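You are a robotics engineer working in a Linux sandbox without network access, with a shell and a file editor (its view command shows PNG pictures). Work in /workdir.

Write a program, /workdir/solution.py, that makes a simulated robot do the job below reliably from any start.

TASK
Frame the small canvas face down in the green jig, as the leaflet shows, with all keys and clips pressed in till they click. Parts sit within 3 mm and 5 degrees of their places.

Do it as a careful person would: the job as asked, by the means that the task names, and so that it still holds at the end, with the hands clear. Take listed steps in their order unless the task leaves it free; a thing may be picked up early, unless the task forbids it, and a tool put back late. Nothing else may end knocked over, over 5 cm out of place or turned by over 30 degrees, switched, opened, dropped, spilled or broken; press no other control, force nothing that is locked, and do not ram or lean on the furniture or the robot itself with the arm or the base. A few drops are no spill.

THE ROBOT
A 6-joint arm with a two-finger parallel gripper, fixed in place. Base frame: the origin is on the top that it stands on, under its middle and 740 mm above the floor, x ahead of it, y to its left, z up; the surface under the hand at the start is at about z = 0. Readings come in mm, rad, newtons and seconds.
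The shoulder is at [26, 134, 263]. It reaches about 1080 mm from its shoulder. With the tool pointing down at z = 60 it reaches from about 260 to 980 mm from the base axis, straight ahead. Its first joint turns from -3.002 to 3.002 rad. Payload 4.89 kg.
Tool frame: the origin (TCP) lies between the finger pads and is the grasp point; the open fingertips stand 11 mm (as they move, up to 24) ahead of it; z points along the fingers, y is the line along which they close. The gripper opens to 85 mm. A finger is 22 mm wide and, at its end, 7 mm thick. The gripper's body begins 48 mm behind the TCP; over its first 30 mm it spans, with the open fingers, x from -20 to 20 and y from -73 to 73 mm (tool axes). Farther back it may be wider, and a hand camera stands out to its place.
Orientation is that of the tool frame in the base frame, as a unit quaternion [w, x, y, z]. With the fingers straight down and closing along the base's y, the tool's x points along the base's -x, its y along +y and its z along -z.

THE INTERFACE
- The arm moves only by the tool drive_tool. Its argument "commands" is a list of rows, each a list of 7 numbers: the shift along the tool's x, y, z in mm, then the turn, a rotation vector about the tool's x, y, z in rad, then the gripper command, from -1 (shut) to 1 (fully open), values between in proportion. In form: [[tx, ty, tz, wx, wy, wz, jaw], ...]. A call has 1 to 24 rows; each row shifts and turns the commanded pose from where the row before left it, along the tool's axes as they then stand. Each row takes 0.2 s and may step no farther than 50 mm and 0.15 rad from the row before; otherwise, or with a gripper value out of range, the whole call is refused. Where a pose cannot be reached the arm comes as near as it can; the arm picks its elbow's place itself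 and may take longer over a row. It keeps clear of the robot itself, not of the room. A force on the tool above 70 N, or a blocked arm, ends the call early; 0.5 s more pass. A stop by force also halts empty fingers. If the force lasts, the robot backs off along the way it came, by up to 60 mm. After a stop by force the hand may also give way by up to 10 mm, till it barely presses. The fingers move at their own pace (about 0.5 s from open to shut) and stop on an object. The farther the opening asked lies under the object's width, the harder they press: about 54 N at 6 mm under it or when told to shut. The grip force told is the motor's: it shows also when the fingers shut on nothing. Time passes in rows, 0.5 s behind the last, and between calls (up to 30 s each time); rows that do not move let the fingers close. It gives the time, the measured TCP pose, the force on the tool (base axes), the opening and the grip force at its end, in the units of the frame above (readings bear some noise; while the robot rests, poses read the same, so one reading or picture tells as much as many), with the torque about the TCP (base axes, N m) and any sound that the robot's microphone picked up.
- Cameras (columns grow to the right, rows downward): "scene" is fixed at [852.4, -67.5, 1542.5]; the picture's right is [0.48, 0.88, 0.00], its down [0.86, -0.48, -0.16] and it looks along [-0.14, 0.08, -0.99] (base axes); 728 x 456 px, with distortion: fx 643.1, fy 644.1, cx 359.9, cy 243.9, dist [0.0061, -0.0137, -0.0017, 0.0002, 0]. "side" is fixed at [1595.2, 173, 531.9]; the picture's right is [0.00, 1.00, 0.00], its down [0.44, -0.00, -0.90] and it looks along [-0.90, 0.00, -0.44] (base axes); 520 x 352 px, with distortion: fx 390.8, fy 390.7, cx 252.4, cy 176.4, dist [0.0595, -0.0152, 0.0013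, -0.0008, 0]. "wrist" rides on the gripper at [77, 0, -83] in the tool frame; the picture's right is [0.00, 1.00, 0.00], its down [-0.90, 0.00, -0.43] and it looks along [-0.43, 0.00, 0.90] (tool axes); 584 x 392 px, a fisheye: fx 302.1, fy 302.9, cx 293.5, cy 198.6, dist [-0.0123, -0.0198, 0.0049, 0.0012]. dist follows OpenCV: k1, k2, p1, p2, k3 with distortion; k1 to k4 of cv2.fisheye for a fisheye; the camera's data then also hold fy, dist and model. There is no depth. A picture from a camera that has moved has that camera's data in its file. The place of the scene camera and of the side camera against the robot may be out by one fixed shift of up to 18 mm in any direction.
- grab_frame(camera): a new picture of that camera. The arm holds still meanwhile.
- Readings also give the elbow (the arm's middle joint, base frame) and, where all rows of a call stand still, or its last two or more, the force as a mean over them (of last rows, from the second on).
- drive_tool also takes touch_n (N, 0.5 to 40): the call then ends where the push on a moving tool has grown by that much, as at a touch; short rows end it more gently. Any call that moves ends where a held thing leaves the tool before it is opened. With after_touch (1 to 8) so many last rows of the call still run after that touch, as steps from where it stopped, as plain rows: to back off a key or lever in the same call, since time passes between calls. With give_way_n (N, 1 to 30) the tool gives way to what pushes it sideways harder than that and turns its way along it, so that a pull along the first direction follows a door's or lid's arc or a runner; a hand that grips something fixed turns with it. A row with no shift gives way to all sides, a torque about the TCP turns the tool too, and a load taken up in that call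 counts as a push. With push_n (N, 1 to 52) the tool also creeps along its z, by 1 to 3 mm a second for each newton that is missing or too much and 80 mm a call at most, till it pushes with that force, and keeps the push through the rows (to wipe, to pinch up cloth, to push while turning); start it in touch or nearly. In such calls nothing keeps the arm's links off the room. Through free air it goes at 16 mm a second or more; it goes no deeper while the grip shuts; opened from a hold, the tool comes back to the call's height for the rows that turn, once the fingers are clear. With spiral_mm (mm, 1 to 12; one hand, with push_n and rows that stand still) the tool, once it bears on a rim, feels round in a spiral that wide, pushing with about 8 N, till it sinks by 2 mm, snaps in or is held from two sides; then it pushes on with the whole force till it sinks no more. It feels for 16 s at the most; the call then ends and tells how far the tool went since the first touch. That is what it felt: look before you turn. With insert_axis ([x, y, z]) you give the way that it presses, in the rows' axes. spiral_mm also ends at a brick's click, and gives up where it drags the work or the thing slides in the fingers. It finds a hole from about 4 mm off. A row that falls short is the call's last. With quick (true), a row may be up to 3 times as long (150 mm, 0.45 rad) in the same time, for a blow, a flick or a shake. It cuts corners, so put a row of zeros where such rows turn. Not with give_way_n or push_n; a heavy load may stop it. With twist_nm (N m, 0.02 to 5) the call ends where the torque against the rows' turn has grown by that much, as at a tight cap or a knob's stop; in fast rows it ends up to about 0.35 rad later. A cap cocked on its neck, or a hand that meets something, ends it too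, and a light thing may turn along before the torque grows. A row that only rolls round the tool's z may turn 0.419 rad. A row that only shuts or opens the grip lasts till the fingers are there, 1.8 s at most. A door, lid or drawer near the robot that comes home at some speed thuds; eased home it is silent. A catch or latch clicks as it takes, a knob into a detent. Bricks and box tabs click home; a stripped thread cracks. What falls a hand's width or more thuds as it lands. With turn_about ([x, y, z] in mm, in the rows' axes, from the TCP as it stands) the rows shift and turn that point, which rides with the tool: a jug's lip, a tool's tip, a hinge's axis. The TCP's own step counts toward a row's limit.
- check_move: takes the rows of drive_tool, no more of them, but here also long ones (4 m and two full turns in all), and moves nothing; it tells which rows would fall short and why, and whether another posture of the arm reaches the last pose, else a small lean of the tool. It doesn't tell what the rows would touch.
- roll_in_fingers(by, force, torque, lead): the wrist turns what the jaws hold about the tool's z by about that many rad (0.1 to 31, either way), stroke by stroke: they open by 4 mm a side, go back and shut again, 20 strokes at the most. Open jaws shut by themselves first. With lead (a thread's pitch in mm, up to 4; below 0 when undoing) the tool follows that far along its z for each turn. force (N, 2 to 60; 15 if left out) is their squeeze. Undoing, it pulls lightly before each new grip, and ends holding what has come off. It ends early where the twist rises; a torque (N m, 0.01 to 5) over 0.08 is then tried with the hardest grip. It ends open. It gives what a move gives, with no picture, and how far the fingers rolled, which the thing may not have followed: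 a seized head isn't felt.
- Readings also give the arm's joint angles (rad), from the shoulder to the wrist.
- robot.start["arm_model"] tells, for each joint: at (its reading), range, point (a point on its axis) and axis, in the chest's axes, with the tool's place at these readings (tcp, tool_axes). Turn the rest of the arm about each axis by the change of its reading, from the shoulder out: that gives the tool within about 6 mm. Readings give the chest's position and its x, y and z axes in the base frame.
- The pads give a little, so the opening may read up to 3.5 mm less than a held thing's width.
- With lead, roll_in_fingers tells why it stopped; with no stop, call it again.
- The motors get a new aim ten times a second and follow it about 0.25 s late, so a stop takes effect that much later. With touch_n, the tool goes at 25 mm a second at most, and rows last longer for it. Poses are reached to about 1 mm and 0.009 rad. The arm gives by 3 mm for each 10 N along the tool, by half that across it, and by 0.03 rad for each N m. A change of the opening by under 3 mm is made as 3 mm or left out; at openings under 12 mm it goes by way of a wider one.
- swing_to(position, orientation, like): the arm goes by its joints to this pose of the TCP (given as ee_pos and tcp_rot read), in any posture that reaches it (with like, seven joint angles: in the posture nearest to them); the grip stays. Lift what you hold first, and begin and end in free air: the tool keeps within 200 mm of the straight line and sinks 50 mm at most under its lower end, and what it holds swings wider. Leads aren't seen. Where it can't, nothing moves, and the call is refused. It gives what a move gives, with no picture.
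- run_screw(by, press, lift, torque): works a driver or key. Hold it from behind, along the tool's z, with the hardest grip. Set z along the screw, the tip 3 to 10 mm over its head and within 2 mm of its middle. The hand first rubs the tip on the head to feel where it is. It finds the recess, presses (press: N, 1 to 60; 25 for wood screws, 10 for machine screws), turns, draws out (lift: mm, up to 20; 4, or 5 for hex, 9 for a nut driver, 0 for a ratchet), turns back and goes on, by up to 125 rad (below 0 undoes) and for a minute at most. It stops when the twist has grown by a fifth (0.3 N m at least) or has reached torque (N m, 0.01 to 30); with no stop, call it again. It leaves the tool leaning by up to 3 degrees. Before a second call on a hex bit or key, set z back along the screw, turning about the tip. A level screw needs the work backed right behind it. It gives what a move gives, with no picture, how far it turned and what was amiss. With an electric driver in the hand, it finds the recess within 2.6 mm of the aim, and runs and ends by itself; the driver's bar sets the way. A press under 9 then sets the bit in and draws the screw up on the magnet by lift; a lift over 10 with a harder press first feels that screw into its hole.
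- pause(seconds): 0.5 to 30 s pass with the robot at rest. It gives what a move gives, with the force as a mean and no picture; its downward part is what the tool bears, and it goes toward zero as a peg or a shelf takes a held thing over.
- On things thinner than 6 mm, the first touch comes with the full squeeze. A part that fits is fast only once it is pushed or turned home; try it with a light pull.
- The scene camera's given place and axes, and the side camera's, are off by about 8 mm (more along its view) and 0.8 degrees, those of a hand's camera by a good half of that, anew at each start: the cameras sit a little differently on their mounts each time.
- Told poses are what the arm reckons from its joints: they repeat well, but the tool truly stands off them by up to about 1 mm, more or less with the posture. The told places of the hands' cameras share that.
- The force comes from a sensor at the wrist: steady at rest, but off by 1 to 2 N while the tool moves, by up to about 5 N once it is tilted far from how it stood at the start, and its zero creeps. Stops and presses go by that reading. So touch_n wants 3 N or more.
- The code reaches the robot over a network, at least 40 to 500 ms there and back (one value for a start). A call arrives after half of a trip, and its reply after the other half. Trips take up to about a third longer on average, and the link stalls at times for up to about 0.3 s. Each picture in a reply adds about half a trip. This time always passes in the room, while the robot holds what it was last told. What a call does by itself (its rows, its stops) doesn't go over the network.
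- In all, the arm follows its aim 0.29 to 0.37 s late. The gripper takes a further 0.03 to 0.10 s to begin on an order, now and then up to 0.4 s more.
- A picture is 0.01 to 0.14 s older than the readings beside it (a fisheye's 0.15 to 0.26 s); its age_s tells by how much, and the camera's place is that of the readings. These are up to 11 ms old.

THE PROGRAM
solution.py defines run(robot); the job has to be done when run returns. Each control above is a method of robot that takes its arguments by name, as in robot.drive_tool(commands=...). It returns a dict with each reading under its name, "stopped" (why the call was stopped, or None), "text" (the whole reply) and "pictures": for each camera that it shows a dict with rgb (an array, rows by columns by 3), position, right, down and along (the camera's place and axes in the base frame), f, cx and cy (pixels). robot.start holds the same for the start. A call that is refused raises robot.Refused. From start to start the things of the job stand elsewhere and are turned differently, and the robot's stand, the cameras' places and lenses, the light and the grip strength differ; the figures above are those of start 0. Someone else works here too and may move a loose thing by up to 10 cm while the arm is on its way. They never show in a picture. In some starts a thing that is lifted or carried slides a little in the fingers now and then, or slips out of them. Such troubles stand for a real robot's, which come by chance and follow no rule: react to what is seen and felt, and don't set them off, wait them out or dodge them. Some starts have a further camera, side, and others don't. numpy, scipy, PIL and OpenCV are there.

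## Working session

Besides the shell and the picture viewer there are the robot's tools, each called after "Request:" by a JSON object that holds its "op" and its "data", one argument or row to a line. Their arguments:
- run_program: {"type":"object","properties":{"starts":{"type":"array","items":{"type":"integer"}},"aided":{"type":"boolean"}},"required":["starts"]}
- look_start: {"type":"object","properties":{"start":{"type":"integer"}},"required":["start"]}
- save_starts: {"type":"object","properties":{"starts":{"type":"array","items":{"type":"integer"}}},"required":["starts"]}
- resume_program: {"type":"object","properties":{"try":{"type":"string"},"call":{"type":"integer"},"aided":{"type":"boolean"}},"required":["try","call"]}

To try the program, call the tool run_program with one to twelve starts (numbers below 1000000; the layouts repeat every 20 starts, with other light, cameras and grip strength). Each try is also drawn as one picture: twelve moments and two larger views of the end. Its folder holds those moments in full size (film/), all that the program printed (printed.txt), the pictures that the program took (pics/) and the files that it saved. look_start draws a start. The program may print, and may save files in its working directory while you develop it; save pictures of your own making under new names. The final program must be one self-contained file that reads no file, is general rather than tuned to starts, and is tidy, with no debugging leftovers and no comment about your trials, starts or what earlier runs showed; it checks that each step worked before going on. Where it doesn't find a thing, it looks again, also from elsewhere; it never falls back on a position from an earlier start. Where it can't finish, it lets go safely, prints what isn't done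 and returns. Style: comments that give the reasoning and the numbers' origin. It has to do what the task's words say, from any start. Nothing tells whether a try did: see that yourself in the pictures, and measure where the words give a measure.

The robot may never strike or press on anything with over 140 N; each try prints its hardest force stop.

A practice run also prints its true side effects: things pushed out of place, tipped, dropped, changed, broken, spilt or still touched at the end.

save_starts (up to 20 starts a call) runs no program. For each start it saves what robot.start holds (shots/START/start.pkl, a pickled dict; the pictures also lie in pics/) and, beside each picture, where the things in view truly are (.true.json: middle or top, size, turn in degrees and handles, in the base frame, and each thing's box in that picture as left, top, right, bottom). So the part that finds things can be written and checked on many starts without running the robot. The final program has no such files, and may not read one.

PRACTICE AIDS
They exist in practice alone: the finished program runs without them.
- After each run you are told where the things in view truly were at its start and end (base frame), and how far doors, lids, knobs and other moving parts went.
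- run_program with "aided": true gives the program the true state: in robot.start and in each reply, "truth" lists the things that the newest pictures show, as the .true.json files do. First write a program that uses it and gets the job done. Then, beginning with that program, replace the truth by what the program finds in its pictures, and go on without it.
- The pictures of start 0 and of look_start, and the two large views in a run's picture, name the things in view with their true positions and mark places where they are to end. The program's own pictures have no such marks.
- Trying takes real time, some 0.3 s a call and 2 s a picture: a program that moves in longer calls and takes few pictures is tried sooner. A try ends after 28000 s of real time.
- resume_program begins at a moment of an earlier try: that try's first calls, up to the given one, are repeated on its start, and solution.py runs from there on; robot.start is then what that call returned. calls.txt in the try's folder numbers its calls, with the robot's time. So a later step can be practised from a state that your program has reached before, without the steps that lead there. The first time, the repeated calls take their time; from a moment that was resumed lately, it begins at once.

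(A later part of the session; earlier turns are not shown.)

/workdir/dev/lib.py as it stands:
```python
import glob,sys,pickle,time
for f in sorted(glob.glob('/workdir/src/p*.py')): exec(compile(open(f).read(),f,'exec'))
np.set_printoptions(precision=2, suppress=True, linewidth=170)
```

```bash
cd /workdir; cat src/p8*
```

```text
# ----------------------------------------------------------------------------------------
# Handling: taking, carrying and setting down parts, and making room for that
# ----------------------------------------------------------------------------------------

Plan = namedtuple("Plan", "part grasp goal worth")
LEAST_ROOM = 0.3  # the holds and the links' balls bring their own margins
# Places to look from, in the jig's axes; from 340 mm up each shows about 450 mm square.
RIGHT_SIDE = [(60, 190), (330, 330), (470, 130), (330, -60)]
LEFT_SIDE = [(-280, 20), (-460, -10), (-250, 260)]


class Handler(Workplace):
    def __init__(self, robot):
        super().__init__(robot)
        self.leaflet_home = None
        self.searched = 0  # looks spent on the part that is wanted now
        self.source = None  # how the held part lay before it was taken
        self.held_width = None  # what the jaws read on it, where it lies square in them
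        self.release = 85.0  # the opening that frees it
        self.trim = np.eye(4)  # what the commands must differ by to put it where it is meant

    # ---- planning

    def hold_room(self, poses, grasps, boxes):
        """The room for the arm with each hold (columns) on a part at each pose (rows), and above it."""
        tools = np.asarray(poses)[:, None] @ np.array([grasp.tool for grasp in grasps]).reshape(-1, 4, 4)
        openings, gap = np.array([grasp.opening for grasp in grasps]), np.zeros(tools.shape[:2])
        for opening in set(openings):
            these = tools[:, openings == opening].reshape(-1, 4, 4)
            gaps = np.minimum(self.room(these, opening, boxes), self.room(raised(these, 45), opening, boxes, 4))
            gap[:, openings == opening] = gaps.reshape(len(tools), -1)
        return gap

    def reachable(self, part, grasps, boxes):
        """The holds with room for the arm where the part lies, best first; room adds to their worth."""
        gaps = self.hold_room([part.pose], grasps, boxes)[0]
        grasps = [g._replace(worth=g.worth + 0.06 * min(gap, 5)) for g, gap in zip(grasps, gaps) if gap > LEAST_ROOM]
        return sorted(grasps, key=lambda grasp: -grasp.worth)

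    def can_take(self, part, boxes, rough=True):
        return any(self.reachable(part, grasps_of(part, faces, []), boxes)
                   for faces in [ANY_FACES[part.kind]] + [rough_faces(part)] * rough)

    def plan(self, part, grasps, goals, boxes):
        """The best of the reachable holds that also has room at one of the goals, which are
        listed in order of liking. Little rolling of the wrist is liked too, and a wrist that is
        not nearly straight, where it moves unsteadily. None if there is no such hold."""
        for first in range(0, len(grasps) if len(goals) else 0, 12):
            some = grasps[first:first + 12]
            room = self.hold_room(goals, some, boxes)
            if room.max() > LEAST_ROOM:
                tools = np.array([part.pose, *goals])[:, None] @ np.array([grasp.tool for grasp in some])
                side, roll = posture(tools.reshape(-1, 4, 4))[0].T[4:].reshape(2, *tools.shape[:2])
                worth = 0.02 * (np.minimum(room, 8) - 8 - np.abs(roll[1:] - roll[0])) + [grasp.worth for grasp in some]
                worth -= np.maximum(0.55 - np.sin(side[1:]), 0)
                worth = np.where(room > LEAST_ROOM, worth - np.linspace(0, 0.2, len(goals))[:, None], -np.inf)
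                row, column = np.unravel_index(worth.argmax(), worth.shape)
                return Plan(part, some[column], goals[row], worth.max())
        return None

    def free_spots(self, part, attitude, near, boxes):
        """Poses on the bare bench, nearest first, where the part can be taken from any side."""
        points = apply(self.jig, at_height(lattice(np.arange(-540, 541, 20), np.arange(-160, 421, 20)), 0))
        reach = norm((points - SHOULDER)[:, :2], axis=1)
        clear = np.min([box.gap(points + 8 * UP) for box in boxes], 0)
        spots, poses = [], []
        for point in sorted(points[(reach > 370) & (reach < 840) & (clear > 42)], key=lambda point: norm(point - near)):
            bearing = math.atan2(*(point - SHOULDER)[1::-1])
            if (any(norm(point - spot) < 55 for spot in spots) or
                    self.room([hand_pose(point + 30 * UP, bearing + yaw) for yaw in (-1.6, 0, 1.6)], 32, boxes).min() < 0):
                continue
            turned = [turn(z=rad(yaw)) @ attitude for yaw in (0, 30, -30, 60, -60, 90, -90, 135, -135, 180)]
            if part.kind.small:
                here = [part.kind.look.resting(pose, point) for pose in turned]
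            else:
                here = [pose for pose in (level(point, yaw_of(pose)) for pose in turned)
                        if np.all(np.abs(apply(inv(self.jig), part.points(pose))[:, :2] - BENCH_MIDDLE) < BENCH_HALF - 20)
                        and all(box.gap(part.points(pose)).min() > 20 for box in boxes)]
            spots += [point] * bool(here)
            poses += here
            if len(spots) >= 10:
                break
        return poses

    def plan_aside(self, part, boxes, avoid=(), pick=list):
        """A plan to lay a part on one of the free spots that `pick` leaves. A key is stood
        upright on the way and a clip laid on its side, where a hold allows that."""
        up = part.pose[2, :3]
        ways = [(new_up, ANY_FACES[part.kind]) for new_up in HANDY_WAYS_UP[part.kind] if new_up @ up > -0.5]
        ways.sort(key=lambda way: -way[0] @ up)
        ways += [(up, ANY_FACES[part.kind] + rough_faces(part))] * part.kind.small
        for new_up, faces in ways:
            planes = [ground_plane(part.kind, new_up, 0.9)] if part.kind.small else []
            grasps = self.reachable(part, grasps_of(part, faces, planes), boxes)
            spots = self.free_spots(part, righted(part.pose, new_up), part.point, boxes + list(avoid)) if grasps else []
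            plan = spots and self.plan(part, grasps, pick(spots), boxes)
            if plan:
                return plan
        return None

    # ---- finding a part again

    def inspect(self, part):
        """A fresh look from close by, for someone may have moved the part or its neighbours."""
        if not part.kind.small:
            self.arm.grip(85)
        view = self.look(part.point, 175 if part.kind.small else 320)
        self.update(view, [KEYS, CLIPS] if part.kind.small else COUNT, part)
        if part.view is not view:
            if part.best > 0.85 or not part.kind.small:
                self.forget(part)
                self.search_near(part.point)
            part.doubts, part.failures = part.doubts + 2, part.failures + 2
            raise Failed(f"a {part.kind.name} was not where it had been")
        if part.kind.small and (part.match < 0.9 or part.failures >= 1):
            self.size_up(part)

    def size_up(self, part):
        """A second look, from the side: it shows how a small part leans or hangs on something,
        and that a splash of paint is flat. After each failure another side is taken."""
        side = turn(z=2.4 * round(part.failures))[:3, :3] @ self.leaflet[:3, 1]
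        view = self.screen(self.look(part.point, 150, slant=0.6, toward=0.4 * side))
        pose, match = fit_freely(part.kind.look, part.pose, [part.view, view])
        # A part in the shade matches badly; once nothing better turns up, the jaws may try it.
        if match < max(0.78 - 0.04 * part.doubts, 0.62):
            part.doubts, part.failures = part.doubts + 1, part.failures + 1
            raise Failed(f"what seemed to be a {part.kind.name} does not look like one")
        # Nothing lies deeper than the bench; such an error is one along the line of sight.
        sight = apply(pose, part.kind.middle) - part.view.pose[:3, 3]
        part.pose = shift(*sight * max(0, -apply(pose, part.kind.look.corners)[:, 2].min()) / sight[2]) @ pose

    def forget(self, part):
        if part in self.things:
            self.things.remove(part)

    def search_near(self, point):
        self.arm.grip(85)
        self.update(self.look(point * [1, 1, 0], 340))

    def search(self, kind):
        """Looks over the bench till a part of this kind turns up: from above, then under the
        leaflet's edges, then from nearer and aslant."""
        sides = LEFT_SIDE + RIGHT_SIDE if kind in (LONG, SHORT) else RIGHT_SIDE + LEFT_SIDE
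        looks = [(spot, {}) for spot in sides + [(0, 0)]]
        for edge, inward in (((220, 110, 0), -X), ((-220, 110, 0), X), ((0, -10, 0), Y), ((0, 210, 0), -Y)):
            looks.append((apply(inv(self.jig) @ self.leaflet, edge)[:2],
                          dict(span=240, slant=0.4, toward=self.leaflet[:3, :3] @ inward)))
        looks += [(spot, dict(span=260, slant=0.3)) for spot in lattice([0, 220, -220, 440, -440], [0, 190, -140, 360])]
        for _ in looks:
            # The longer the search has lasted, the less is asked of what is worth a closer look.
            least, most = np.interp(self.searched, [0, 8, 12, len(looks)], [0.75, 0.62, 0.6, 0.5]), 1 + self.searched // 8
            likely = [part for part in self.loose(kind) if part.best > 0.85 and part.doubts < 5]
            missing = COUNT[kind] - len(likely) - sum(thing.placed and thing.kind is kind for thing in self.things)
            if likely and missing <= 0 or any(part.best > least and part.failures < most for part in self.loose(kind)):
                return
            spot, how = looks[self.searched % len(looks)]
            self.searched += 1
            self.survey([spot], **how)
        if not self.loose(kind):
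            raise Failed(f"no {kind.name} is to be found")

    # ---- taking and setting down

    def take(self, part, grasp):
        """Looks once more from just above the part, then closes the jaws on it."""
        self.arm.grip(grasp.opening)
        hover = self.hover_height(part, grasp)
        self.travel(raised(part.pose @ grasp.tool, hover))
        view = self.screen(self.snap())
        if part.kind.small:
            pose, match = fit_solid(part.kind.look, part.pose, [view], (1.5, 1.5, 0, 0, 0, 0.1), 3)
            pose = fit_solid(part.kind.look, pose, [part.view, view], (1.5, 1.5, 0, 0, 0, 0.1))[0]
        else:
            pose, match, _ = fit_outline(part.kind.look, part.pose, [view], (1.5, 1.5, 0, 0, 0, 0.01), (3, 2, 1.5))
        if match < 0.4 or distance(pose, part.pose) > 5:
            part.failures += 0.3
            raise Failed(f"a {part.kind.name} was not where it had been")
        part.pose = pose
        self.close_on(part, grasp)

    def hover_height(self, part, grasp):
        """How far over its hold the hand has the fingertips 12 mm above the part."""
        return part.points()[:, 2].max() + 12 - apply(part.pose @ grasp.tool, finger_points(grasp.opening))[:, 2].min()

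    def close_on(self, part, grasp):
        arm, tool, hover = self.arm, part.pose @ grasp.tool, self.hover_height(part, grasp)
        arm.settle(raised(tool, hover), 0.5)
        above = arm.aim
        try:
            if arm.nudge((2.5 - hover) * UP, 3.0, touch_n=4) and arm.pose[2, 3] > tool[2, 3] + 3.5:
                raise Failed(f"the fingers met something beside a {part.kind.name}")
            arm.settle(tool, 0.4, 2.0)
            arm.grip(0)
            # The pads give, so the opening may read up to 3.5 mm short.
            if not max(grasp.width - 3.5, 0.4) < arm.width < (grasp.width + 1.5 if grasp.width else grasp.opening - 2):
                raise Failed(f"the jaws did not close on a {part.kind.name} as they should")
        except Failed:
            part.failures += 1
            arm.grip(grasp.opening)
            arm.move(above, 10)
            raise
        # Closing has centred the part and squared it to the pads; the rest is as measured.
        off = inv(tool) @ arm.pose
        self.grasp = grasp.tool @ shift(off[0, 3], 0, off[2, 3]) @ turn(y=turn_between(np.eye(4), off)[1])
        self.held, self.source, self.release, self.searched = part, part.pose, grasp.opening, 0
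        self.held_width = arm.width if grasp.width else None
        part.seen(part.pose, 0.95)

    @property
    def held_pose(self):
        return self.arm.pose @ inv(self.grasp)

    def feel_hold(self):
        if self.arm.width < 0.8 or self.held_width and abs(self.arm.width - self.held_width) > 1.5:
            self.held_width = None
            raise Failed(f"a {self.held.kind.name} has slipped in the fingers")

    def bring(self, pose):
        """Carries the held part to about a pose in free air. A large part may have slid or turned
        in the plane of the pads, so it is looked at. Of a small one the camera sees too little
        to tell; there the feel of putting it in has to do."""
        self.travel(pose @ self.grasp)
        self.feel_hold()
        if not self.held.kind.small:
            closing = np.abs(self.grasp[:3, 1])
            leeway = np.r_[np.interp(closing, [0, 1], [2.5, 0.2]), np.interp(closing, [0, 1], [0.003, 0.06])]
            pose, share, _ = fit_outline(self.held.kind.look, self.held_pose, [self.snap()], leeway, (6, 4, 2, 1.5))
            if share > 0.6:
                self.grasp = inv(pose) @ self.arm.pose

    def poise(self, pose):
        """Puts the held part exactly at a pose nearby."""
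        self.arm.settle(pose @ self.grasp)
        self.trim = self.arm.aim @ inv(pose @ self.grasp)

    def guide(self, pose, step, **guard):
        """Moves the poised part on, `step` mm a row."""
        return self.arm.move(self.trim @ pose @ self.grasp, step, step / 100, **guard)

    def let_go(self):
        part, arm = self.held, self.arm
        part.pose = self.held_pose
        arm.grip(self.release)
        self.held = None
        arm.nudge(22 * UP, 8)

    def set_down(self, goal):
        self.bring(raised(goal, 14))
        self.poise(raised(goal, 14))
        self.guide(raised(goal, -1), 2.5, touch_n=4)
        self.let_go()

    def set_aside(self, part, avoid=()):
        self.inspect(part)
        plan = self.plan_aside(part, self.boxes(part), avoid)
        if not plan:
            part.failures += 1
            raise Failed(f"a {part.kind.name} is in the way and out of reach")
        self.take(part, plan.grasp)
        self.set_down(plan.goal)

    def in_the_way(self, boxes):
        return [thing for thing in self.things if thing.credit > 0.76 and not thing.placed and thing.kind is not RACK
                and min(box.gap(thing.points()).min() for box in boxes) < 0]

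    def recover(self, trouble):
        """After a failed step: the hand free, empty and in the air, and a lost part looked for."""
        arm, part = self.arm, self.held
        if not part:
            return self.back_off()
        part.pose = self.held_pose
        arm.nudge((15 + GIVE * max(arm.force[2], 0)) * UP, 5)
        if arm.width < 0.8 or "left the tool" in trouble:
            self.held = None
            self.forget(part)
            self.search_near(part.point)
        else:
            part.failures += 0.5
            self.put_back()

    def put_back(self):
        """Lays the held part on a free spot, the same side up as before, or where it was."""
        part = self.held
        goals = self.free_spots(part, righted(part.pose, self.source[2, :3]), part.point, self.boxes()) + [self.source]
        room = self.room(np.array(goals) @ self.grasp, self.release, self.boxes(), -1)
        for goal in [goal for goal, gap in zip(goals, room) if gap > 0][:3] + [self.source]:
            try:
                return self.set_down(goal)
            except Failed:
                if self.arm.stopped:
                    raise
        raise Failed(f"there is no way to set the {part.kind.name} down")

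    # ---- the leaflet

    def locate_leaflet(self):
        """Looks at the leaflet from in front."""
        self.arm.grip(85)
        for x, span in ((60, 330), (150, 300), (0, 380)):
            try:
                view = self.look(apply(self.leaflet @ BOARD, (x, 130, 0)), span, slant=0.7, toward=self.leaflet[:3, 1])
            except Failed:
                self.back_off()
                continue
            pose, share = find_leaflet([view], self.jig, self.leaflet)
            if share > 0.7:
                self.leaflet = pose
                return

    def leaflet_places(self):
        """Other places for the leaflet: square behind the jig, or turned as it is now."""
        now = inv(self.jig) @ self.leaflet
        places = [level((x, y, 0), yaw) for x, y, yaw in
                  lattice(np.arange(-80, 201, 15), np.arange(170, 276, 15), np.radians([-6, 0, 6]))]
        places += [shift(x, y) @ now for x, y in lattice(np.arange(-90, 151, 15), np.arange(-60, 61, 15))]
        return self.jig @ np.array(places)

    def leaflet_ways(self, places):
        """Ways to the places, straight or round one corner: [(cost, stops)], shortest first."""
        now, ways = inv(self.jig) @ self.leaflet, []
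        for place in inv(self.jig) @ places:
            cost = distance(now, place) + 150 * norm(turn_between(now, place))
            ways.append((cost, [place]))
            for corner in ((now[0, 3], place[1, 3], 0), (place[0, 3], now[1, 3], 0)):
                if min(norm(corner - now[:3, 3]), norm(corner - place[:3, 3])) > 20:
                    ways.append((cost + 30, [moved(place, corner), place]))
        return [(cost, [self.jig @ stop for stop in stops]) for cost, stops in sorted(ways, key=lambda way: way[0])]

    def leaflet_path(self, stops, step):
        return [pose for a, b in zip([self.leaflet] + stops, stops) for pose in line(a, b, step, step / 500)]

    def swept(self, stops):
        return [Box(pose, (-BOARD_WIDTH / 2, 0, 0), (BOARD_WIDTH / 2, FOOT_DEPTH, 30))
                for pose in [self.leaflet] + self.leaflet_path(stops, 20)]

    def run_into(self, swept):
        """The loose parts that the leaflet would come too near to; it may move off from one."""
        gaps = [(thing, [box.gap(thing.points()).min() for box in swept])
                for thing in self.things
                if thing.credit > 0.76 and not thing.placed and norm(thing.point - swept[0].pose[:3, 3]) < 600]
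        return [thing for thing, gap in gaps if min(gap) < min(6, gap[0] - 1)]

    def leaflet_grasp(self, stops):
        """A hold on the board's top edge that the arm can keep all the way, or None."""
        path = [self.leaflet] + self.leaflet_path(stops, 40)
        others = self.boxes(leaflet=False)
        tools = np.array([BOARD @ shift(x, BOARD_LENGTH - 24 + finger_reach(3), -1.5) @ turn(x=math.pi / 2) @ turn(z=flip)
                          for x in (80, 30, 130, -20, 180) for flip in (0, math.pi)])
        room = np.min([self.room(pose @ tools @ shift(z=-back), 40, others + leaflet_boxes(pose, 0))
                       for pose in path for back in (0, 50)], 0)
        return tools[(np.minimum(room, 10) - 0.3 * np.arange(len(tools))).argmax()] if room.max() > 1 else None

    def shift_leaflet(self, places, helps, part=None):
        """Slides the leaflet to the nearest of the places that `helps`, judged by the boxes of
        all things with the leaflet there. The `part` that it is done for is not among these."""
        self.locate_leaflet()
        fixed = self.fixtures() + [box for thing in self.things if thing.kind is RACK for box in thing.boxes()]
        body = np.vstack([box.points(30) for box in leaflet_boxes(np.eye(4), 0)])

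        def clearance(poses):
            points = np.vstack([apply(pose, body) for pose in poses])
            return np.array([box.gap(points).min() for box in fixed])

        least = np.minimum(np.minimum(clearance([self.leaflet]), clearance([self.leaflet_home])) - 1, 4)
        verdicts, best = {}, None
        for cost, stops in self.leaflet_ways(places):
            if best and cost > best[0]:
                break
            if not verdicts.get(stops[-1].tobytes(), True) or any(clearance(self.leaflet_path(stops, 30)) < least):
                continue
            moving = self.run_into(self.swept(stops))
            cost += sum(70 if thing.kind.small else 200 for thing in moving)
            if best and cost > best[0]:
                continue
            place = stops[-1].tobytes()
            if place not in verdicts:
                verdicts[place] = helps(self.boxes(part, *moving, leaflet=False) + leaflet_boxes(stops[-1], 8))
            if verdicts[place] and self.leaflet_grasp(stops) is not None:
                best = cost, stops
        if not best:
            raise Failed("there is no better place for the leaflet")
        self.slide_leaflet(best[1])

    def slide_leaflet(self, stops):
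        """The leaflet stays on the bench all the way, so it cannot be dropped."""
        arm = self.arm
        swept, after = self.swept(stops), leaflet_boxes(stops[-1], 8)
        # Parts that it would run into or hem in go first; one that cannot be taken is pushed along.
        hemmed = [thing for thing in self.in_the_way([Box(stops[-1], (-300, -80, 0), (300, 260, 50))]) if thing.kind.small
                  and not self.can_take(thing, self.boxes(thing, leaflet=False) + after, rough=False)]
        for thing in dict.fromkeys(self.run_into(swept) + hemmed):
            if thing.failures < 2 and thing.kind is not RACK and self.plan_aside(thing, self.boxes(thing), swept + after):
                self.set_aside(thing, swept + after)
        tool = self.leaflet_grasp(stops)
        if tool is None:
            raise Failed("the leaflet is out of reach")
        arm.grip(40)
        self.travel(self.leaflet @ tool @ shift(z=-50))
        try:
            if arm.move(self.leaflet @ tool, 4, touch_n=4):
                raise Failed("the fingers met the leaflet")
            arm.grip(0)
            if not 1 < arm.width < 6:
                raise Failed("the jaws did not close on the leaflet")
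            tool = inv(self.leaflet) @ arm.aim
            try:
                if arm.follow(np.array(self.leaflet_path(stops, 5)) @ tool, touch_n=12):
                    raise Failed("the leaflet met something")
            finally:
                foot = arm.pose @ inv(tool)
                self.leaflet = level(foot[:3, 3] * [1, 1, 0], yaw_of(foot))
        finally:
            arm.grip(40)
            arm.move(arm.aim @ shift(z=-50), 10)
        self.locate_leaflet()
```

```bash
cd /workdir; cat src/p9*; cat dev/devlog.py
```

```text
# ----------------------------------------------------------------------------------------
# The job, in the leaflet's order: long mouldings, short ones, keys, canvas, clips
# ----------------------------------------------------------------------------------------

TRIES = 20  # for each part
FORCES = (8, 14, 20, 27, 35, 43, 50)  # N; push fits take up to 45


class Seat:
    """Where a part belongs, in the axes of the jig or of the frame."""

    def __init__(self, kind, pose):
        self.kind, self.pose = kind, pose
        self.part, self.done, self.tries = None, False, 0

    def vacate(self):
        self.part.placed = False
        self.part.failures += 0.5
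        self.part, self.done = None, False


def all_seats():
    x, y = (FRAME_LENGTH - MOULDING_WIDTH) / 2, (FRAME_WIDTH - MOULDING_WIDTH) / 2  # the middle lines
    sides = [turn(z=rad(angle)) @ shift(y=-off) for angle, off in ((180, y), (0, y), (90, x), (-90, x))]
    seats = [Seat(kind, raised(side, PLATE_TOP)) for kind, side in zip((LONG, LONG, SHORT, SHORT), sides)]
    seats += [Seat(KEYS, level((x * i, y * j, FRAME_TOP - KEY_HEIGHT / 2), -i * j * rad(45)))
              for i, j in ((1, 1), (-1, -1), (1, -1), (-1, 1))]
    seats += [Seat(PICTURE, shift(z=PLATE_TOP + LIP_HEIGHT))]
    return seats + [Seat(CLIPS, side @ level((0, HOLE_OFFSET, FRAME_TOP), rad(90))) for side in sides]


class Framer(Handler):
    def __init__(self, robot):
        super().__init__(robot)
        self.seats = all_seats()
        self.frame = None  # once laid, it has 0.8 mm of play each way in the jig

    def place_of(self, seat):
        return (self.jig if seat.kind in (LONG, SHORT) else self.frame) @ seat.pose

    # ---- getting a part into the hand

    def goals(self, seat):
        """Where a part may be let go. Keys and canvas fit either way round, and a clip can be
        turned once it is in its hole. A key is held by its upper half, so it goes half in."""
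        turns = {KEYS: (0, 180), PICTURE: (0, 180), CLIPS: sorted(range(-165, 181, 15), key=abs)}
        place = raised(self.place_of(seat), {KEYS: KEY_HEIGHT / 2 + 1, CLIPS: 1.0}.get(seat.kind, 0))
        return [place @ turn(z=rad(angle)) for angle in turns.get(seat.kind, [0])]

    def plan_fitting(self, part, seat, boxes):
        grasps = self.reachable(part, grasps_of(part, *FITTING_FACES[part.kind]), boxes)
        return self.plan(part, grasps, self.goals(seat), boxes)

    def seat_holds(self, pose, seat, boxes):
        """The holds that a part lying this way up offers and that have room at the seat."""
        grasps = grasps_of(Thing(seat.kind, pose, 1.0, None), *FITTING_FACES[seat.kind])
        return [g for g, gap in zip(grasps, self.hold_room(self.goals(seat), grasps, boxes).max(0)) if gap > LEAST_ROOM]

    def plan_two_goes(self, part, seat, boxes):
        """A plan to lay the part where it can then be taken as the seat needs it, even if it
        comes to lie a little askew. Failing that, any open spot is a step forward."""
        def handy(spots):
            holds = self.seat_holds(spots[0], seat, boxes)
            turned = [[moved(turn(z=angle) @ spot, spot[:3, 3]) for spot in spots] for angle in (-0.12, 0.12)]
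            room = np.min([self.hold_room(poses, holds, boxes).max(1, initial=0) for poses in turned], 0)
            return [spot for spot, gap in zip(spots, room) if gap > LEAST_ROOM]

        plan = self.plan_aside(part, boxes, pick=handy)
        if plan or not self.seat_is_open(part, seat, boxes):
            return plan
        return self.plan_aside(part, boxes, pick=lambda spots: [s for s in spots if distance(s, part.pose) > 50])

    def seat_is_open(self, part, seat, boxes):
        return bool(self.seat_holds(righted(part.pose, HANDY_WAYS_UP[part.kind][0]), seat, boxes))

    def frame_in_reach(self, boxes):
        """Whether an upright hand has room over each corner and side of the frame."""
        return all(self.room([hand_pose(apply(self.jig, (x, y, 95)), yaw) for yaw in np.radians(range(0, 360, 45))],
                             46, boxes, 5).max() > 5 for x, y in lattice([-138, 0, 138], [-108, 108]))

    def make_way(self, part, seat):
        """Moves whatever keeps the hand from a part: a neighbour, else the leaflet."""
        def possible(boxes):
            return self.can_take(part, boxes) and self.seat_is_open(part, seat, boxes)

        around = [Box(pose, (-60, -60, -60), (60, 60, 60), 60) for pose in (part.pose, self.place_of(seat))]
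        near = sorted((thing for thing in self.in_the_way(around) if thing is not part and thing.failures < 2),
                      key=lambda thing: min(box.gap(thing.points()).min() for box in part.boxes()))
        for thing in near:
            if possible(self.boxes(part, thing)) and self.plan_aside(thing, self.boxes(thing), around):
                return self.set_aside(thing, around)
        if possible(self.boxes(part, leaflet=False)):
            return self.shift_leaflet(self.leaflet_places(), lambda b: self.frame_in_reach(b) and possible(b), part)
        if near and possible(self.boxes(part, *near, leaflet=False)):
            return self.set_aside(near[0], around)
        part.failures += 1
        raise Failed(f"a {part.kind.name} cannot be taken where it lies")

    def fetch(self, seat):
        """Takes a part with a hold that suits the seat, and returns the pose it is to get."""
        def promise(part):
            plan = self.plan_fitting(part, seat, self.boxes(part))
            return min(part.best, 0.88) + 0.02 * part.sure - 0.06 * part.failures + (0.03 * (1 + plan.worth) if plan else 0)

        for _ in range(5):
            self.search(seat.kind)
            room = [Box(self.place_of(seat), low, high, 5) for low, high in seat.kind.boxes]
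            strays = sorted(self.in_the_way(room), key=lambda thing: thing.kind is seat.kind)
            if strays and strays[0].kind is not seat.kind:
                self.set_aside(strays[0])
                continue
            part = strays[0] if strays else max(self.loose(seat.kind), key=promise)
            self.inspect(part)
            plan = self.plan_fitting(part, seat, self.boxes(part))
            if plan:
                self.take(part, plan.grasp)
                return plan.goal
            plan = self.plan_two_goes(part, seat, self.boxes(part))
            if plan:
                self.take(part, plan.grasp)
                self.set_down(plan.goal)
            else:
                self.make_way(part, seat)
        raise Failed(f"no {seat.kind.name} could be taken as it is needed")

    # ---- putting parts in; each is true if the part is down in its place

    def height_over(self, goal):
        return self.held_pose[2, 3] - goal[2, 3]

    def lay_moulding(self, goal):
        """The blocks leave 0.8 mm at each end, so the moulding is led along what is there."""
        def at(along, inward, up, tilt=0.0):
            return goal @ shift(along, inward, up) @ turn(y=rad(tilt))

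        if any(seat.part and seat.kind is not self.held.kind for seat in self.seats[:4]):
            # Down to just over the blocks outside its place, in against the mitres, then down.
            self.bring(at(0, -3, 31))
            self.poise(at(0, -3, 28))
            if self.guide(at(0, -3, 13), 3, touch_n=4) and self.height_over(goal) > 16:
                return False
            self.guide(at(0, 0.8, 13), 1)
            self.guide(at(0, 0.8, 0), 2, touch_n=12)
            if self.height_over(goal) > 3:
                return False
            self.guide(at(0, 0, 0), 2)
        else:
            # One end dips in and bears on its block; then the other end clears the block there.
            self.bring(at(-5, 2, 35, 3.5))
            self.poise(at(-5, 2, 30, 3.5))
            if self.guide(at(-5, 2, 13, 3.5), 3, touch_n=4) and self.height_over(goal) > 16:
                return False
            self.guide(at(1, 2, 13, 3.5), 1)
            self.guide(at(1.8, 2, 1), 2)
            if self.height_over(goal) > 3.5:
                return False
            self.guide(at(0, -1.2, 0.5), 1)
            self.guide(at(0, -0.5, 0), 1)
        return True

    def sink(self, goal, start, end, enough, force):
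        """Lowers the held part from `start` to `end` mm over its goal. If it bears on a rim
        while more than `enough` too high, it feels round for the opening."""
        self.poise(raised(goal, start))
        unloaded = self.arm.force[2]  # the sensor is off by up to 5 N with the hand tilted far
        if self.guide(raised(goal, end), 1.2, touch_n=4) and self.height_over(goal) > enough:
            self.guide(raised(goal, end), 0.6, touch_n=force + 1)  # on the chamfer it only needs more push
        if self.height_over(goal) > enough:
            self.arm.push(max(force + unloaded, 2.0), spiral=4)
        if self.height_over(goal) > enough:
            self.feel_hold()
            return False
        return True

    def set_key(self, goal):
        """With the key 25 mm over the slot the camera sees both, so that its own error drops out."""
        self.bring(raised(goal, KEY_HEIGHT / 2 + 24))
        slot, share, _ = fit_outline(SLOT, raised(goal, -1), [self.snap()], (1, 1, 0, 0, 0, 0.01), (2.5, 2, 1.5))
        return self.sink(raised(slot, 1) if share > 0.5 else goal, KEY_HEIGHT / 2 + 6, 0.5, 4, 10)

    def lay_canvas(self, goal):
        self.bring(raised(goal, CANVAS_HEIGHT + 10))
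        return self.sink(goal, CANVAS_HEIGHT + 4, -1, 4, 8)

    def stand_clip(self, goal):
        """The pin has 0.4 mm of play. Between the fingers the camera sees both hole and knob."""
        self.bring(raised(goal, PIN_LENGTH + 14))
        view, across = self.snap(), self.arm.pose[:3, 1]
        hole, share, _ = fit_outline(HOLE, raised(goal, -1), [view], (1.5, 1.5, 0, 0, 0, 0), (2.5, 2, 1.5))
        off = knob_offset(view, apply(self.held_pose, KNOB_TOP * UP), across) * across
        return self.sink(shift(*-off) @ raised(hole, 1) if share > 0.7 else goal, PIN_LENGTH + 3, 1.5, 4, 7)

    # ---- finishing and checking

    def check_frame(self, seat=None):
        """Looks whether each moulding that was laid lies in its place, and where the frame is."""
        self.arm.grip(85)
        view = self.look(apply(self.jig, (0, 0, FRAME_TOP)), 310)
        keyed = any(seat.part for seat in self.seats if seat.kind is KEYS)
        amiss = []
        for seat in [seat for seat in self.seats[:4] if seat.part and not keyed]:
            place = self.place_of(seat)
            pose, share, _ = fit_outline(seat.kind.look, place, [view], (2, 2, 0, 0, 0, 0.01), (4, 3, 2, 1.5))
            seat.part.pose = pose
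            if share < 0.45 or distance(pose, place) > 2.5 or norm(turn_between(pose, place)) > rad(1):
                amiss.append(seat.kind.name)
                seat.vacate()
        self.update(view)
        if amiss:
            raise Failed(f"a {amiss[0]} does not lie in its place")
        if all(seat.part for seat in self.seats[:4]):
            self.frame, _, _ = fit_outline(FRAME, self.jig, [view], (0.8, 0.8, 0, 0, 0, 0.004), (3, 2, 1.5))

    def press(self, top):
        """Presses on a point with the shut fingertips, harder step by step, till a click is
        heard. Returns whether it was, and how far above the point the fingertips ended."""
        arm = self.arm
        arm.grip(0)
        # With its elbow bent by over 2.55 rad the arm chatters on a hard stop. Leaning the hand
        # by 12 degrees opens the elbow; it then presses with the outer edge of one fingertip.
        tools = np.array([level(top, yaw) @ FINGERS_DOWN @ turn(x=lean) @ shift(y=-7 * np.sign(lean), z=-finger_reach(0))
                          for yaw, lean in lattice(np.radians(range(0, 360, 15)), np.radians([0, -12, 12]))])
        costs = 20 * np.maximum(posture(tools)[0][:, 2] - 2.54, 0) + 50 * (1 + tools[:, 2, 2])
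        costs += [0.3 * norm(turn_between(arm.aim, tool)) for tool in tools]
        tool = tools[np.where(self.room(raised(tools, 3), 0, self.boxes()) > 0, costs, 99).argmin()]
        self.travel(raised(tool, 18))
        arm.settle(raised(tool, 18), 0.5)
        before = arm.clicks
        arm.nudge(-18 * UP, 2.5, touch_n=4)
        for force in FORCES:
            # What stands high is cocked or beside its place, and only gets a light push.
            if arm.clicks > before or force > 15 and arm.pose[2, 3] > tool[2, 3] + 4:
                break
            arm.push(force)
        height = arm.pose[2, 3] - tool[2, 3]
        arm.nudge((20 + GIVE * max(arm.force[2], 0)) * UP, 8)
        return arm.clicks > before, height

    def press_key(self, seat):
        top = apply(self.place_of(seat), KEY_HEIGHT / 2 * UP)
        clicked, height = self.press(top)
        if clicked and height < 2:
            return
        self.arm.grip(85)
        view = self.look(top, 160)
        _, share, _ = fit_outline(KEY_FACE, self.place_of(seat), [view], (1, 1, 0, 0, 0, 0.02), (2.5, 2, 1.5))
        if share < 0.5 or height > 4:
            seat.vacate()
            self.update(view, [KEYS])
            raise Failed("a key is not in its slot")
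        if height > 0.3:  # flush after the hardest push, it has clicked before or unheard
            raise Failed("a key did not click")

    def check_canvas(self, seat):
        self.arm.grip(85)
        place = self.place_of(seat)
        view = self.look(place[:3, 3], 300)
        pose, share, _ = fit_outline(CANVAS, place, [view], (2, 2, 3, 0.03, 0.03, 0.01), (4, 3, 2, 1.5))
        if share < 0.6 or distance(pose, place) > 3 or norm(turn_between(pose, place)) > rad(1.5):
            seat.vacate()
            self.update(view)
            raise Failed("the canvas does not lie in the frame")

    def turn_clip(self, seat, heading):
        """Takes the standing clip by its knob, the fingertips above its tab, and turns it."""
        part, place, arm = seat.part, raised(self.place_of(seat), 1), self.arm
        part.pose = level(place[:3, 3], heading)
        grasps = [Grasp(hand_pose((3 + finger_reach(KNOB_WIDTH)) * UP, yaw), 26, KNOB_WIDTH, 1.0)
                  for yaw in np.radians(range(0, 360, 30))]
        plan = self.plan(part, self.reachable(part, grasps, self.boxes(part)), [place], self.boxes(part))
        if not plan:
            raise Failed("there is no room to turn a clip")
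        arm.grip(plan.grasp.opening)
        self.travel(raised(part.pose @ plan.grasp.tool, self.hover_height(part, plan.grasp)))
        self.close_on(part, plan.grasp)
        try:
            arm.follow(glide(arm.aim, place @ inv(part.pose) @ arm.aim, finger_points(KNOB_WIDTH), 5, 0.12))
        finally:
            self.let_go()

    def press_clip(self, seat):
        """The tab is turned over the canvas first, for a clip that has clicked is fast."""
        place = self.place_of(seat)
        for _ in range(4):
            view = self.look(place[:3, 3], 150)
            heading, clearness = tab_heading(view, place[:3, 3])
            if clearness < 1.3:
                seat.vacate()
                self.update(view, [CLIPS])
                raise Failed("a clip does not stand in its hole")
            if norm(turn_between(level(UP, heading), place)) < rad(2.5):
                break
            self.turn_clip(seat, heading)
        else:
            raise Failed("a clip's tab does not point inward")
        seat.part.pose = place
        clicked, height = self.press(place[:3, 3] + KNOB_TOP * UP)
        if not clicked and not -2 < height < 0:  # before the click it stands a millimetre higher
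            raise Failed("a clip did not click")

    def fill(self, seat):
        put_in, finish = {LONG: (self.lay_moulding, self.check_frame), SHORT: (self.lay_moulding, self.check_frame),
                          KEYS: (self.set_key, self.press_key), PICTURE: (self.lay_canvas, self.check_canvas),
                          CLIPS: (self.stand_clip, self.press_clip)}[seat.kind]
        if not seat.part:
            if seat.kind is PICTURE:
                self.check_frame()  # the keys have drawn the frame together
            goal = self.fetch(seat)
            for _ in range(2):
                if put_in(goal):
                    break
                self.arm.nudge(15 * UP, 5)
            else:
                raise Failed(f"a {seat.kind.name} did not go into its place")
            seat.part, self.held.placed = self.held, True
            self.let_go()
            seat.part.pose = moved(goal, self.place_of(seat)[:3, 3])
        finish(seat)
        seat.done = True

    # ---- the whole job

    def set_up(self):
        self.calibrate(self.get_bearings())
        self.leaflet_home = self.leaflet
        self.survey(RIGHT_SIDE)

    def free_shoulder(self):
        """The leaflet may stand so near the robot that the arm cannot swing to the mouldings."""
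        hands = np.array([hand_pose(apply(self.jig, (x, y, 100)), 0) for x, y in ((-500, -80), (-400, 120))])
        needed = np.nanmin(posture(hands)[0][:, 0])
        if self.swing_range(self.boxes())[0] > needed:
            self.shift_leaflet(self.leaflet_places(), lambda b: self.swing_range(b)[0] < needed and self.frame_in_reach(b))

    def put_leaflet_back(self):
        if distance(self.leaflet, self.leaflet_home) > 15:
            self.shift_leaflet(self.leaflet_home[None], lambda boxes: True)

    def persist(self, step, tries):
        """Repeats a step till it works, with the hand made free between the tries."""
        trouble = None
        for _ in range(tries):
            try:
                if trouble:
                    self.recover(trouble)
                return step()
            except Failed as failure:
                trouble = str(failure)
                print("trying again:", trouble)
        raise Failed(trouble)

    def next_part(self):
        seat = next(seat for seat in self.seats if not seat.done)
        seat.tries += 1
        if seat.tries <= TRIES:
            self.fill(seat)

    def assemble(self):
        self.persist(self.set_up, 3)
        self.persist(self.free_shoulder, TRIES)
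        self.survey(LEFT_SIDE)
        while not all(seat.done for seat in self.seats):
            self.persist(self.next_part, TRIES)
            if any(seat.tries > TRIES for seat in self.seats):
                raise Failed("a part keeps coming out of its place")

    def withdraw(self):
        """Leaves the hand empty, open and well above the work."""
        arm = self.arm
        if self.held:
            try:
                self.recover("")
            except Failed:
                if self.held:  # straight down onto whatever is there, so that it does not fall
                    arm.nudge(-self.held_pose[2, 3] * UP, 3, touch_n=4)
                    self.let_go()
        self.back_off()
        if self.leaflet_home is not None:
            try:
                self.persist(self.put_leaflet_back, 8)
            except Failed:
                print("not done: the leaflet is not back in its place")
            arm.grip(85)
            self.look(self.jig[:3, 3], 360)


def run(robot):
    framer = Framer(robot)
    try:
        framer.assemble()
    except Failed as trouble:
        print("giving up:", trouble)
    try:
        framer.withdraw()
    except Failed as trouble:
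        print("the hand stays where it is:", trouble)
    missing = [seat.kind.name for seat in framer.seats if not seat.done]
    print("not done: " + ", ".join(missing) if missing else "the canvas is framed")


import pickle, time, inspect as _inspect, functools, builtins
np.set_printoptions(precision=2, suppress=True, linewidth=200)
_T = open('trace.txt', 'w'); _N = dict(pics=0, calls=0, t=0.0, depth=0)
def note(*a): builtins.print(f"{_N['calls']:4d} {_N['t']:6.0f} p{_N['pics']:<3d}" + ' ' * _N['depth'], *a, file=_T, flush=True)
def print(*a): note('PRINT', *a); builtins.print(f"[c{_N['calls']} p{_N['pics']}]", *a)
class _Robot:
    def __init__(s, r): s.r = r; s.start = r.start; s.Refused = r.Refused
    def __getattr__(s, name):
        def call(**k):
            o = getattr(s.r, name)(**k); _N['calls'] += 1; _N['t'] = o.get('time_s', _N['t'])
            if name == 'drive_tool' and (o.get('stopped') or o.get('heard')):
                note('  >', o.get('heard') or '', (o.get('stopped') or '')[:75], np.array(o['ee_pos']), np.array(o['wrist_force']))
            if name == 'check_move' and 'short' in o['text']: note('  > check', o['text'][:150])
            return o
        return call
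def snap(self):
    self.arm.rest(1)
    o = self.robot.grab_frame(camera="wrist"); pic = o["pictures"]["wrist"]
    view = View(pic, self.mount, self.gain); view.hide_hand(self.arm.pose, self.arm.width)
    view.truth = self.truth = o.get('truth'); view.index = _N['pics']; _N['pics'] += 1
    with open('log.pkl', 'ab') as f:
        pickle.dump(dict(pic=pic, tool=self.arm.pose, width=self.arm.width, mount=self.mount, balance=self.gain, truth=view.truth, jig=self.jig, leaflet=self.leaflet,
            by='<'.join(s.function for s in _inspect.stack(0)[1:9] if s.function != 'traced'), held=self.held and (self.held.kind.name, self.grasp), call=_N['calls'],
            frame=getattr(self, 'frame', None), home=self.leaflet_home, things=[(t.kind.name, t.pose, t.placed, t.match) for t in self.things]), f)
    return view
Workplace.snap = snap
def _d(self, x):
    if isinstance(x, Thing): return f"<{x.kind.name} {apply(inv(self.jig), x.point).round()} m{x.match:.2f} f{x.failures}>"
    if isinstance(x, Seat): return f"<seat {x.kind.name} {x.pose[:2, 3].round()}>"
    if isinstance(x, Grasp): return f"<g o{x.opening} w{x.worth:.2f}>"
    if isinstance(x, np.ndarray) and x.shape == (4, 4): return f"{apply(inv(self.jig), x[:3, 3]).round(1)}/{math.degrees(yaw_of(inv(self.jig) @ x)):.1f}"
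    if isinstance(x, (bool, float, np.bool_, str)): return str(x)[:6]
    if isinstance(x, tuple): return ' '.join(_d(self, y) for y in x)
    return ''
def trace(name):
    f = getattr(Framer, name)
    def traced(self, *a, **k):
        note(name, *[_d(self, x) for x in a]); _N['depth'] += 1
        try: r = f(self, *a, **k)
        finally: _N['depth'] -= 1
        if name in ('lay_moulding', 'sink', 'close_on', 'press'): note(' =', _d(self, r), _d(self, self.held_pose) if self.held else '', 'F', self.arm.force, 'M', self.arm.moment, 'w', self.arm.width)
        return r
    setattr(Framer, name, traced)
for _n in 'fill take close_on set_down set_aside make_way shift_leaflet slide_leaflet recover lay_moulding sink press turn_clip search_near drag'.split():
    if hasattr(Framer, _n): trace(_n)
_fo, _fs, _th, _ch = fit_outline, fit_solid, tab_heading, Handler.bring
def _diff(a, b): d = inv(a) @ b; return np.r_[d[:3, 3], np.degrees(turn_between(np.eye(4), d))].round(1)
def fit_outline(o, pose, *a, **k):
    r = _fo(o, pose, *a, **k); by = _inspect.stack(0)[1].function
    if by not in ('find_large', 'find_jig'): note(' fit', by, f"{r[1]:.2f}", _diff(pose, r[0]))
    return r
def fit_solid(o, pose, *a, **k):
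    r = _fs(o, pose, *a, **k); by = _inspect.stack(0)[1].function
    if by not in ('search_solid', '<listcomp>'): note(' fit', by, f"{r[1]:.2f}", _diff(pose, r[0]))
    return r
def tab_heading(view, hole):
    r = _th(view, hole); note(' tab', f"{math.degrees(r[0]):.1f} {r[1]:.2f}", [(t['centre'], t['yaw'] + 90, t['tilt']) for t in view.truth or [] if t['name'] == 'canvas clip' and norm(t['centre'] - hole) < 30]); return r
def bring(self, pose):
    _ch(self, pose); p = apply(self.held_pose, self.held.kind.middle)
    if 'truth' not in self.robot.start: return
    if self.held.kind.small: return
    for t in self.truth or []:
        if norm(t['centre'] - p) < 20: note(' held: truth - est', (t['centre'] - p).round(1), 'yaw', t['yaw'], round(math.degrees(yaw_of(self.held_pose)), 1), 'tilt', t['tilt'])
Handler.bring = bring
_run = run
def run(robot):
    t = time.time(); c = time.process_time(); _run(_Robot(robot)); print(f"robot {_N['t']:.0f} s, real {time.time() - t:.0f} s, cpu {time.process_time() - c:.0f} s")
```

```bash
cd /workdir; cat dev/logs.py; cat /tmp/sub.py; cat dev/tr.sh; grep -h " tab " runs/033_start*/trace.txt | cut -c1-120 | head -70
```

```text
exec(open('/workdir/dev/lib.py').read())
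import os
def load(run):
    L=[]
    with open(f'/workdir/runs/{run}/log.pkl','rb') as f:
        while True:
            try: L.append(pickle.load(f))
            except EOFError: break
    if run[:3]<'033':
        w=CAST.get(run,[np.array([1.05,1,.95])]*3)[2]
        for e in L: e['balance']=np.ravel(e['balance'])[-2:][0]*w[1]/w
    return L
CAST=pickle.load(open('/workdir/dev/cast.pkl','rb'))
def mkview(e,last=None):
    last=last or e
    v=View(e['pic'],last['mount'],last['balance']); v.hide_hand(e['tool'],e['width']); v.truth=e['truth']; v.e=e; return v
def bgr(v): return v.rgb.clip(0,255).astype(np.uint8)[...,::-1].copy()
def dots(im,v,P,c):
    for p in v.project(np.asarray(P)): cv2.circle(im,tuple(int(x) for x in p.round()),0,c,1)
def sheet(ims,cols,name='a',scale=1):
    ims=list(ims)
    while len(ims)%cols: ims.append(np.zeros_like(ims[0]))
    m=np.vstack([np.hstack(ims[k:k+cols]) for k in range(0,len(ims),cols)])
    cv2.imwrite(f'/workdir/view/{name}.jpg',cv2.resize(m,None,fx=scale,fy=scale,interpolation=cv2.INTER_AREA if scale<1 else cv2.INTER_CUBIC),[1,90])
def label(im,t): cv2.putText(im,str(t),(5,20),0,0.6,(0,255,255),2); return im
if __name__=='__main__' and len(sys.argv)>1 and sys.argv[0].endswith('logs.py'):
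    L=load(sys.argv[1]); idx=eval(sys.argv[2]) if len(sys.argv)>2 else range(len(L))
    sheet([label(bgr(mkview(L[i])),f"{i} {L[i]['by'][:40]}") for i in idx],int(sys.argv[3]) if len(sys.argv)>3 else 4,scale=float(sys.argv[4]) if len(sys.argv)>4 else .7)
def sub(path, old, new, count=1):
    import glob
    path=glob.glob(f'/workdir/src/{path}_*.py')[0] if len(path)<=3 else path
    s=open(path).read()
    assert old in s, (path, old)
    open(path,'w').write(s.replace(old,new) if count==0 else s.replace(old,new,count))
def between(path, a, b, new):
    import glob
    path=glob.glob(f'/workdir/src/{path}_*.py')[0] if len(path)<=3 else path
    s=open(path).read(); i=s.index(a); j=s.index(b,i+1) if b else len(s)
    open(path,'w').write(s[:i]+new+s[j:])
#!/bin/bash
# tr.sh RUN FROMCALL TOCALL
grep -v "> check\|fit fit_freely\|as much as was asked\|fit find_leaflet" /workdir/runs/$1/trace.txt | awk -v a=$2 -v b=$3 '$1>=a && $1<=b' | sed -E 's/ +/ /g; s/ F \[.*\] w/ w/; s/; the commanded.*\[/ [/' | sed "s,^ ,," | cut -d" " -f1,3- | cut -c1-${4:-130}
 600    930 p73    tab 19.5 3.15 [([532.0, 188.0, 38.0], 19.0, 0)]
 621    958 p74    tab 317.0 2.97 [([529.0, 178.0, 38.0], -44.0, 0)]
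 671   1037 p78    tab 61.0 3.48 [([677.0, 43.0, 38.0], 64.0, 0)]
 692   1066 p79    tab 138.0 2.94 [([665.0, 41.0, 38.0], 139.0, 0)]
 708   1085 p80    tab 135.5 3.00 [([665.0, 41.0, 38.0], 135.0, 0)]
 750   1153 p84    tab 168.0 3.10 [([685.0, 208.0, 38.0], 169.0, 0)]
 764   1177 p85    tab 226.0 3.43 [([687.0, 199.0, 38.0], 226.0, 0)]
 582    794 p64    tab 17.0 3.32 [([496.0, 152.0, 38.0], 18.0, 0)]
 600    815 p65    tab 315.0 3.15 [([494.0, 142.0, 38.0], -45.0, 0)]
 651    886 p69    tab 102.0 3.31 [([635.0, 9.0, 38.0], 105.0, 0)]
 668    905 p70    tab 139.0 3.31 [([629.0, 6.0, 38.0], 137.0, 0)]
 689    925 p71    tab 135.5 3.35 [([630.0, 7.0, 38.0], 135.0, 0)]
 768   1022 p77    tab 194.5 3.62 [([648.0, 168.0, 38.0], 195.0, 0)]
 784   1044 p78    tab 226.0 3.82 [([651.0, 163.0, 38.0], 225.0, 0)]
 878   1178 p87    tab 15.0 2.77 [([476.0, -19.0, 38.0], 15.0, 0)]
 899   1201 p88    tab 46.5 3.09 [([473.0, -14.0, 38.0], 46.0, 0)]
 588   1021 p66    tab 15.5 3.50 [([496.0, 223.0, 38.0], 14.0, 0)]
 608   1051 p67    tab 313.0 2.83 [([494.0, 212.0, 38.0], -47.0, 0)]
 737   1276 p82    tab 134.5 3.26 [([630.0, 77.0, 38.0], 136.0, 0)]
 824   1431 p92    tab 177.5 2.99 [([649.0, 241.0, 38.0], 179.0, 0)]
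 846   1467 p93    tab 226.0 3.11 [([652.0, 234.0, 38.0], 226.0, 0)]
1038   1845 p122   tab 18.5 2.78 [([475.0, 51.0, 38.0], 17.0, 0)]
1054   1869 p123   tab 44.0 3.30 [([473.0, 55.0, 38.0], 44.0, 0)]
 672   1004 p72    tab 20.5 3.39 [([531.0, 188.0, 38.0], 17.0, 0)]
 684   1021 p73    tab 312.0 3.28 [([529.0, 176.0, 38.0], -48.0, 0)]
 702   1040 p74    tab 313.5 3.11 [([530.0, 176.0, 38.0], -45.0, 0)]
 747   1101 p78    tab 59.5 4.00 [([678.0, 43.0, 38.0], 61.0, 0)]
 768   1126 p79    tab 137.0 3.53 [([665.0, 41.0, 38.0], 136.0, 0)]
 823   1205 p83    tab 180.0 3.89 [([684.0, 205.0, 38.0], 180.0, 0)]
 836   1226 p84    tab 225.0 3.97 [([687.0, 198.0, 38.0], 224.0, 0)]
 880   1301 p88    tab 23.5 2.95 [([510.0, 17.0, 38.0], 25.0, 0)]
 898   1322 p89    tab 48.0 3.24 [([508.0, 20.0, 38.0], 48.0, 0)]
 915   1340 p90    tab 46.5 3.16 [([509.0, 20.0, 38.0], 48.0, 0)]
 494    738 p61    tab 17.0 3.14 [([532.0, 188.0, 38.0], 15.0, 0)]
 512    762 p62    tab 312.5 3.24 [([529.0, 178.0, 38.0], -46.0, 0)]
 594    901 p68    tab 68.5 3.39 [([676.0, 44.0, 38.0], 66.0, 0)]
 610    923 p69    tab 134.0 3.06 [([666.0, 42.0, 38.0], 133.0, 0)]
 686   1036 p75    tab 179.0 3.40 [([684.0, 206.0, 38.0], 180.0, 0)]
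 708   1068 p76    tab 226.0 3.47 [([687.0, 199.0, 38.0], 227.0, 0)]
 807   1226 p85    tab 17.5 3.02 [([510.0, 16.0, 38.0], 16.0, 0)]
 825   1249 p86    tab 44.5 3.51 [([508.0, 21.0, 38.0], 44.0, 0)]
 584    871 p65    tab 70.5 2.85 [([243.0, 410.0, 38.0], 67.0, 0)]
 602    896 p66    tab 352.5 2.87 [([250.0, 398.0, 38.0], -8.0, 0)]
 623    919 p67    tab 0.0 2.88 [([250.0, 400.0, 38.0], -2.0, 0)]
 676   1009 p71    tab 152.5 2.60 [([442.0, 405.0, 38.0], 155.0, 0)]
 697   1037 p72    tab 176.5 2.72 [([441.0, 400.0, 38.0], 180.0, 0)]
 718   1061 p73    tab 179.5 2.58 [([442.0, 400.0, 38.0], 184.0, 0)]
 773   1144 p77    tab 121.5 2.91 [([340.0, 545.0, 38.0], 120.0, 0)]
 789   1170 p78    tab 269.0 2.72 [([345.0, 524.0, 38.0], -89.0, 0)]
 891   1325 p87    tab 62.5 2.73 [([350.0, 272.0, 38.0], 61.0, 0)]
 912   1351 p88    tab 89.0 2.99 [([346.0, 273.0, 38.0], 89.0, 0)]
 673   1108 p73    tab 64.5 3.28 [([244.0, 509.0, 38.0], 68.0, 0)]
 689   1131 p74    tab 5.5 2.85 [([249.0, 501.0, 38.0], 4.0, 0)]
 707   1153 p75    tab 359.0 2.90 [([249.0, 500.0, 38.0], -1.0, 0)]
 757   1232 p79    tab 90.0 3.12 [([451.0, 510.0, 38.0], 91.0, 0)]
 778   1262 p80    tab 177.5 2.86 [([441.0, 500.0, 38.0], 179.0, 0)]
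 823   1333 p84    tab 239.0 3.25 [([340.0, 628.0, 38.0], 240.0, 0)]
 841   1362 p85    tab 271.5 3.23 [([346.0, 626.0, 38.0], -90.0, 0)]
 917   1475 p91    tab 60.0 2.50 [([350.0, 373.0, 38.0], 61.0, 0)]
 934   1498 p92    tab 89.5 2.94 [([345.0, 374.0, 38.0], 89.0, 0)]
 548    834 p62    tab 19.0 3.31 [([496.0, 223.0, 38.0], 18.0, 0)]
 565    857 p63    tab 317.0 2.68 [([494.0, 212.0, 38.0], -45.0, 0)]
 619    932 p67    tab 104.0 3.17 [([634.0, 80.0, 38.0], 105.0, 0)]
 638    956 p68    tab 135.0 3.26 [([629.0, 77.0, 38.0], 136.0, 0)]
 718   1068 p74    tab 180.5 3.09 [([649.0, 241.0, 38.0], 180.0, 0)]
 740   1100 p75    tab 225.0 3.25 [([651.0, 234.0, 38.0], 224.0, 0)]
 856   1317 p86    tab 22.5 2.22 [([476.0, 53.0, 38.0], 17.0, 0)]
 872   1338 p87    tab 34.0 2.71 [([475.0, 54.0, 38.0], 35.0, 0)]
 893   1362 p88    tab 44.0 2.82 [([474.0, 56.0, 38.0], 47.0, 0)]
 498    851 p58    tab 61.0 3.22 [([244.0, 409.0, 38.0], 60.0, 0)]
```

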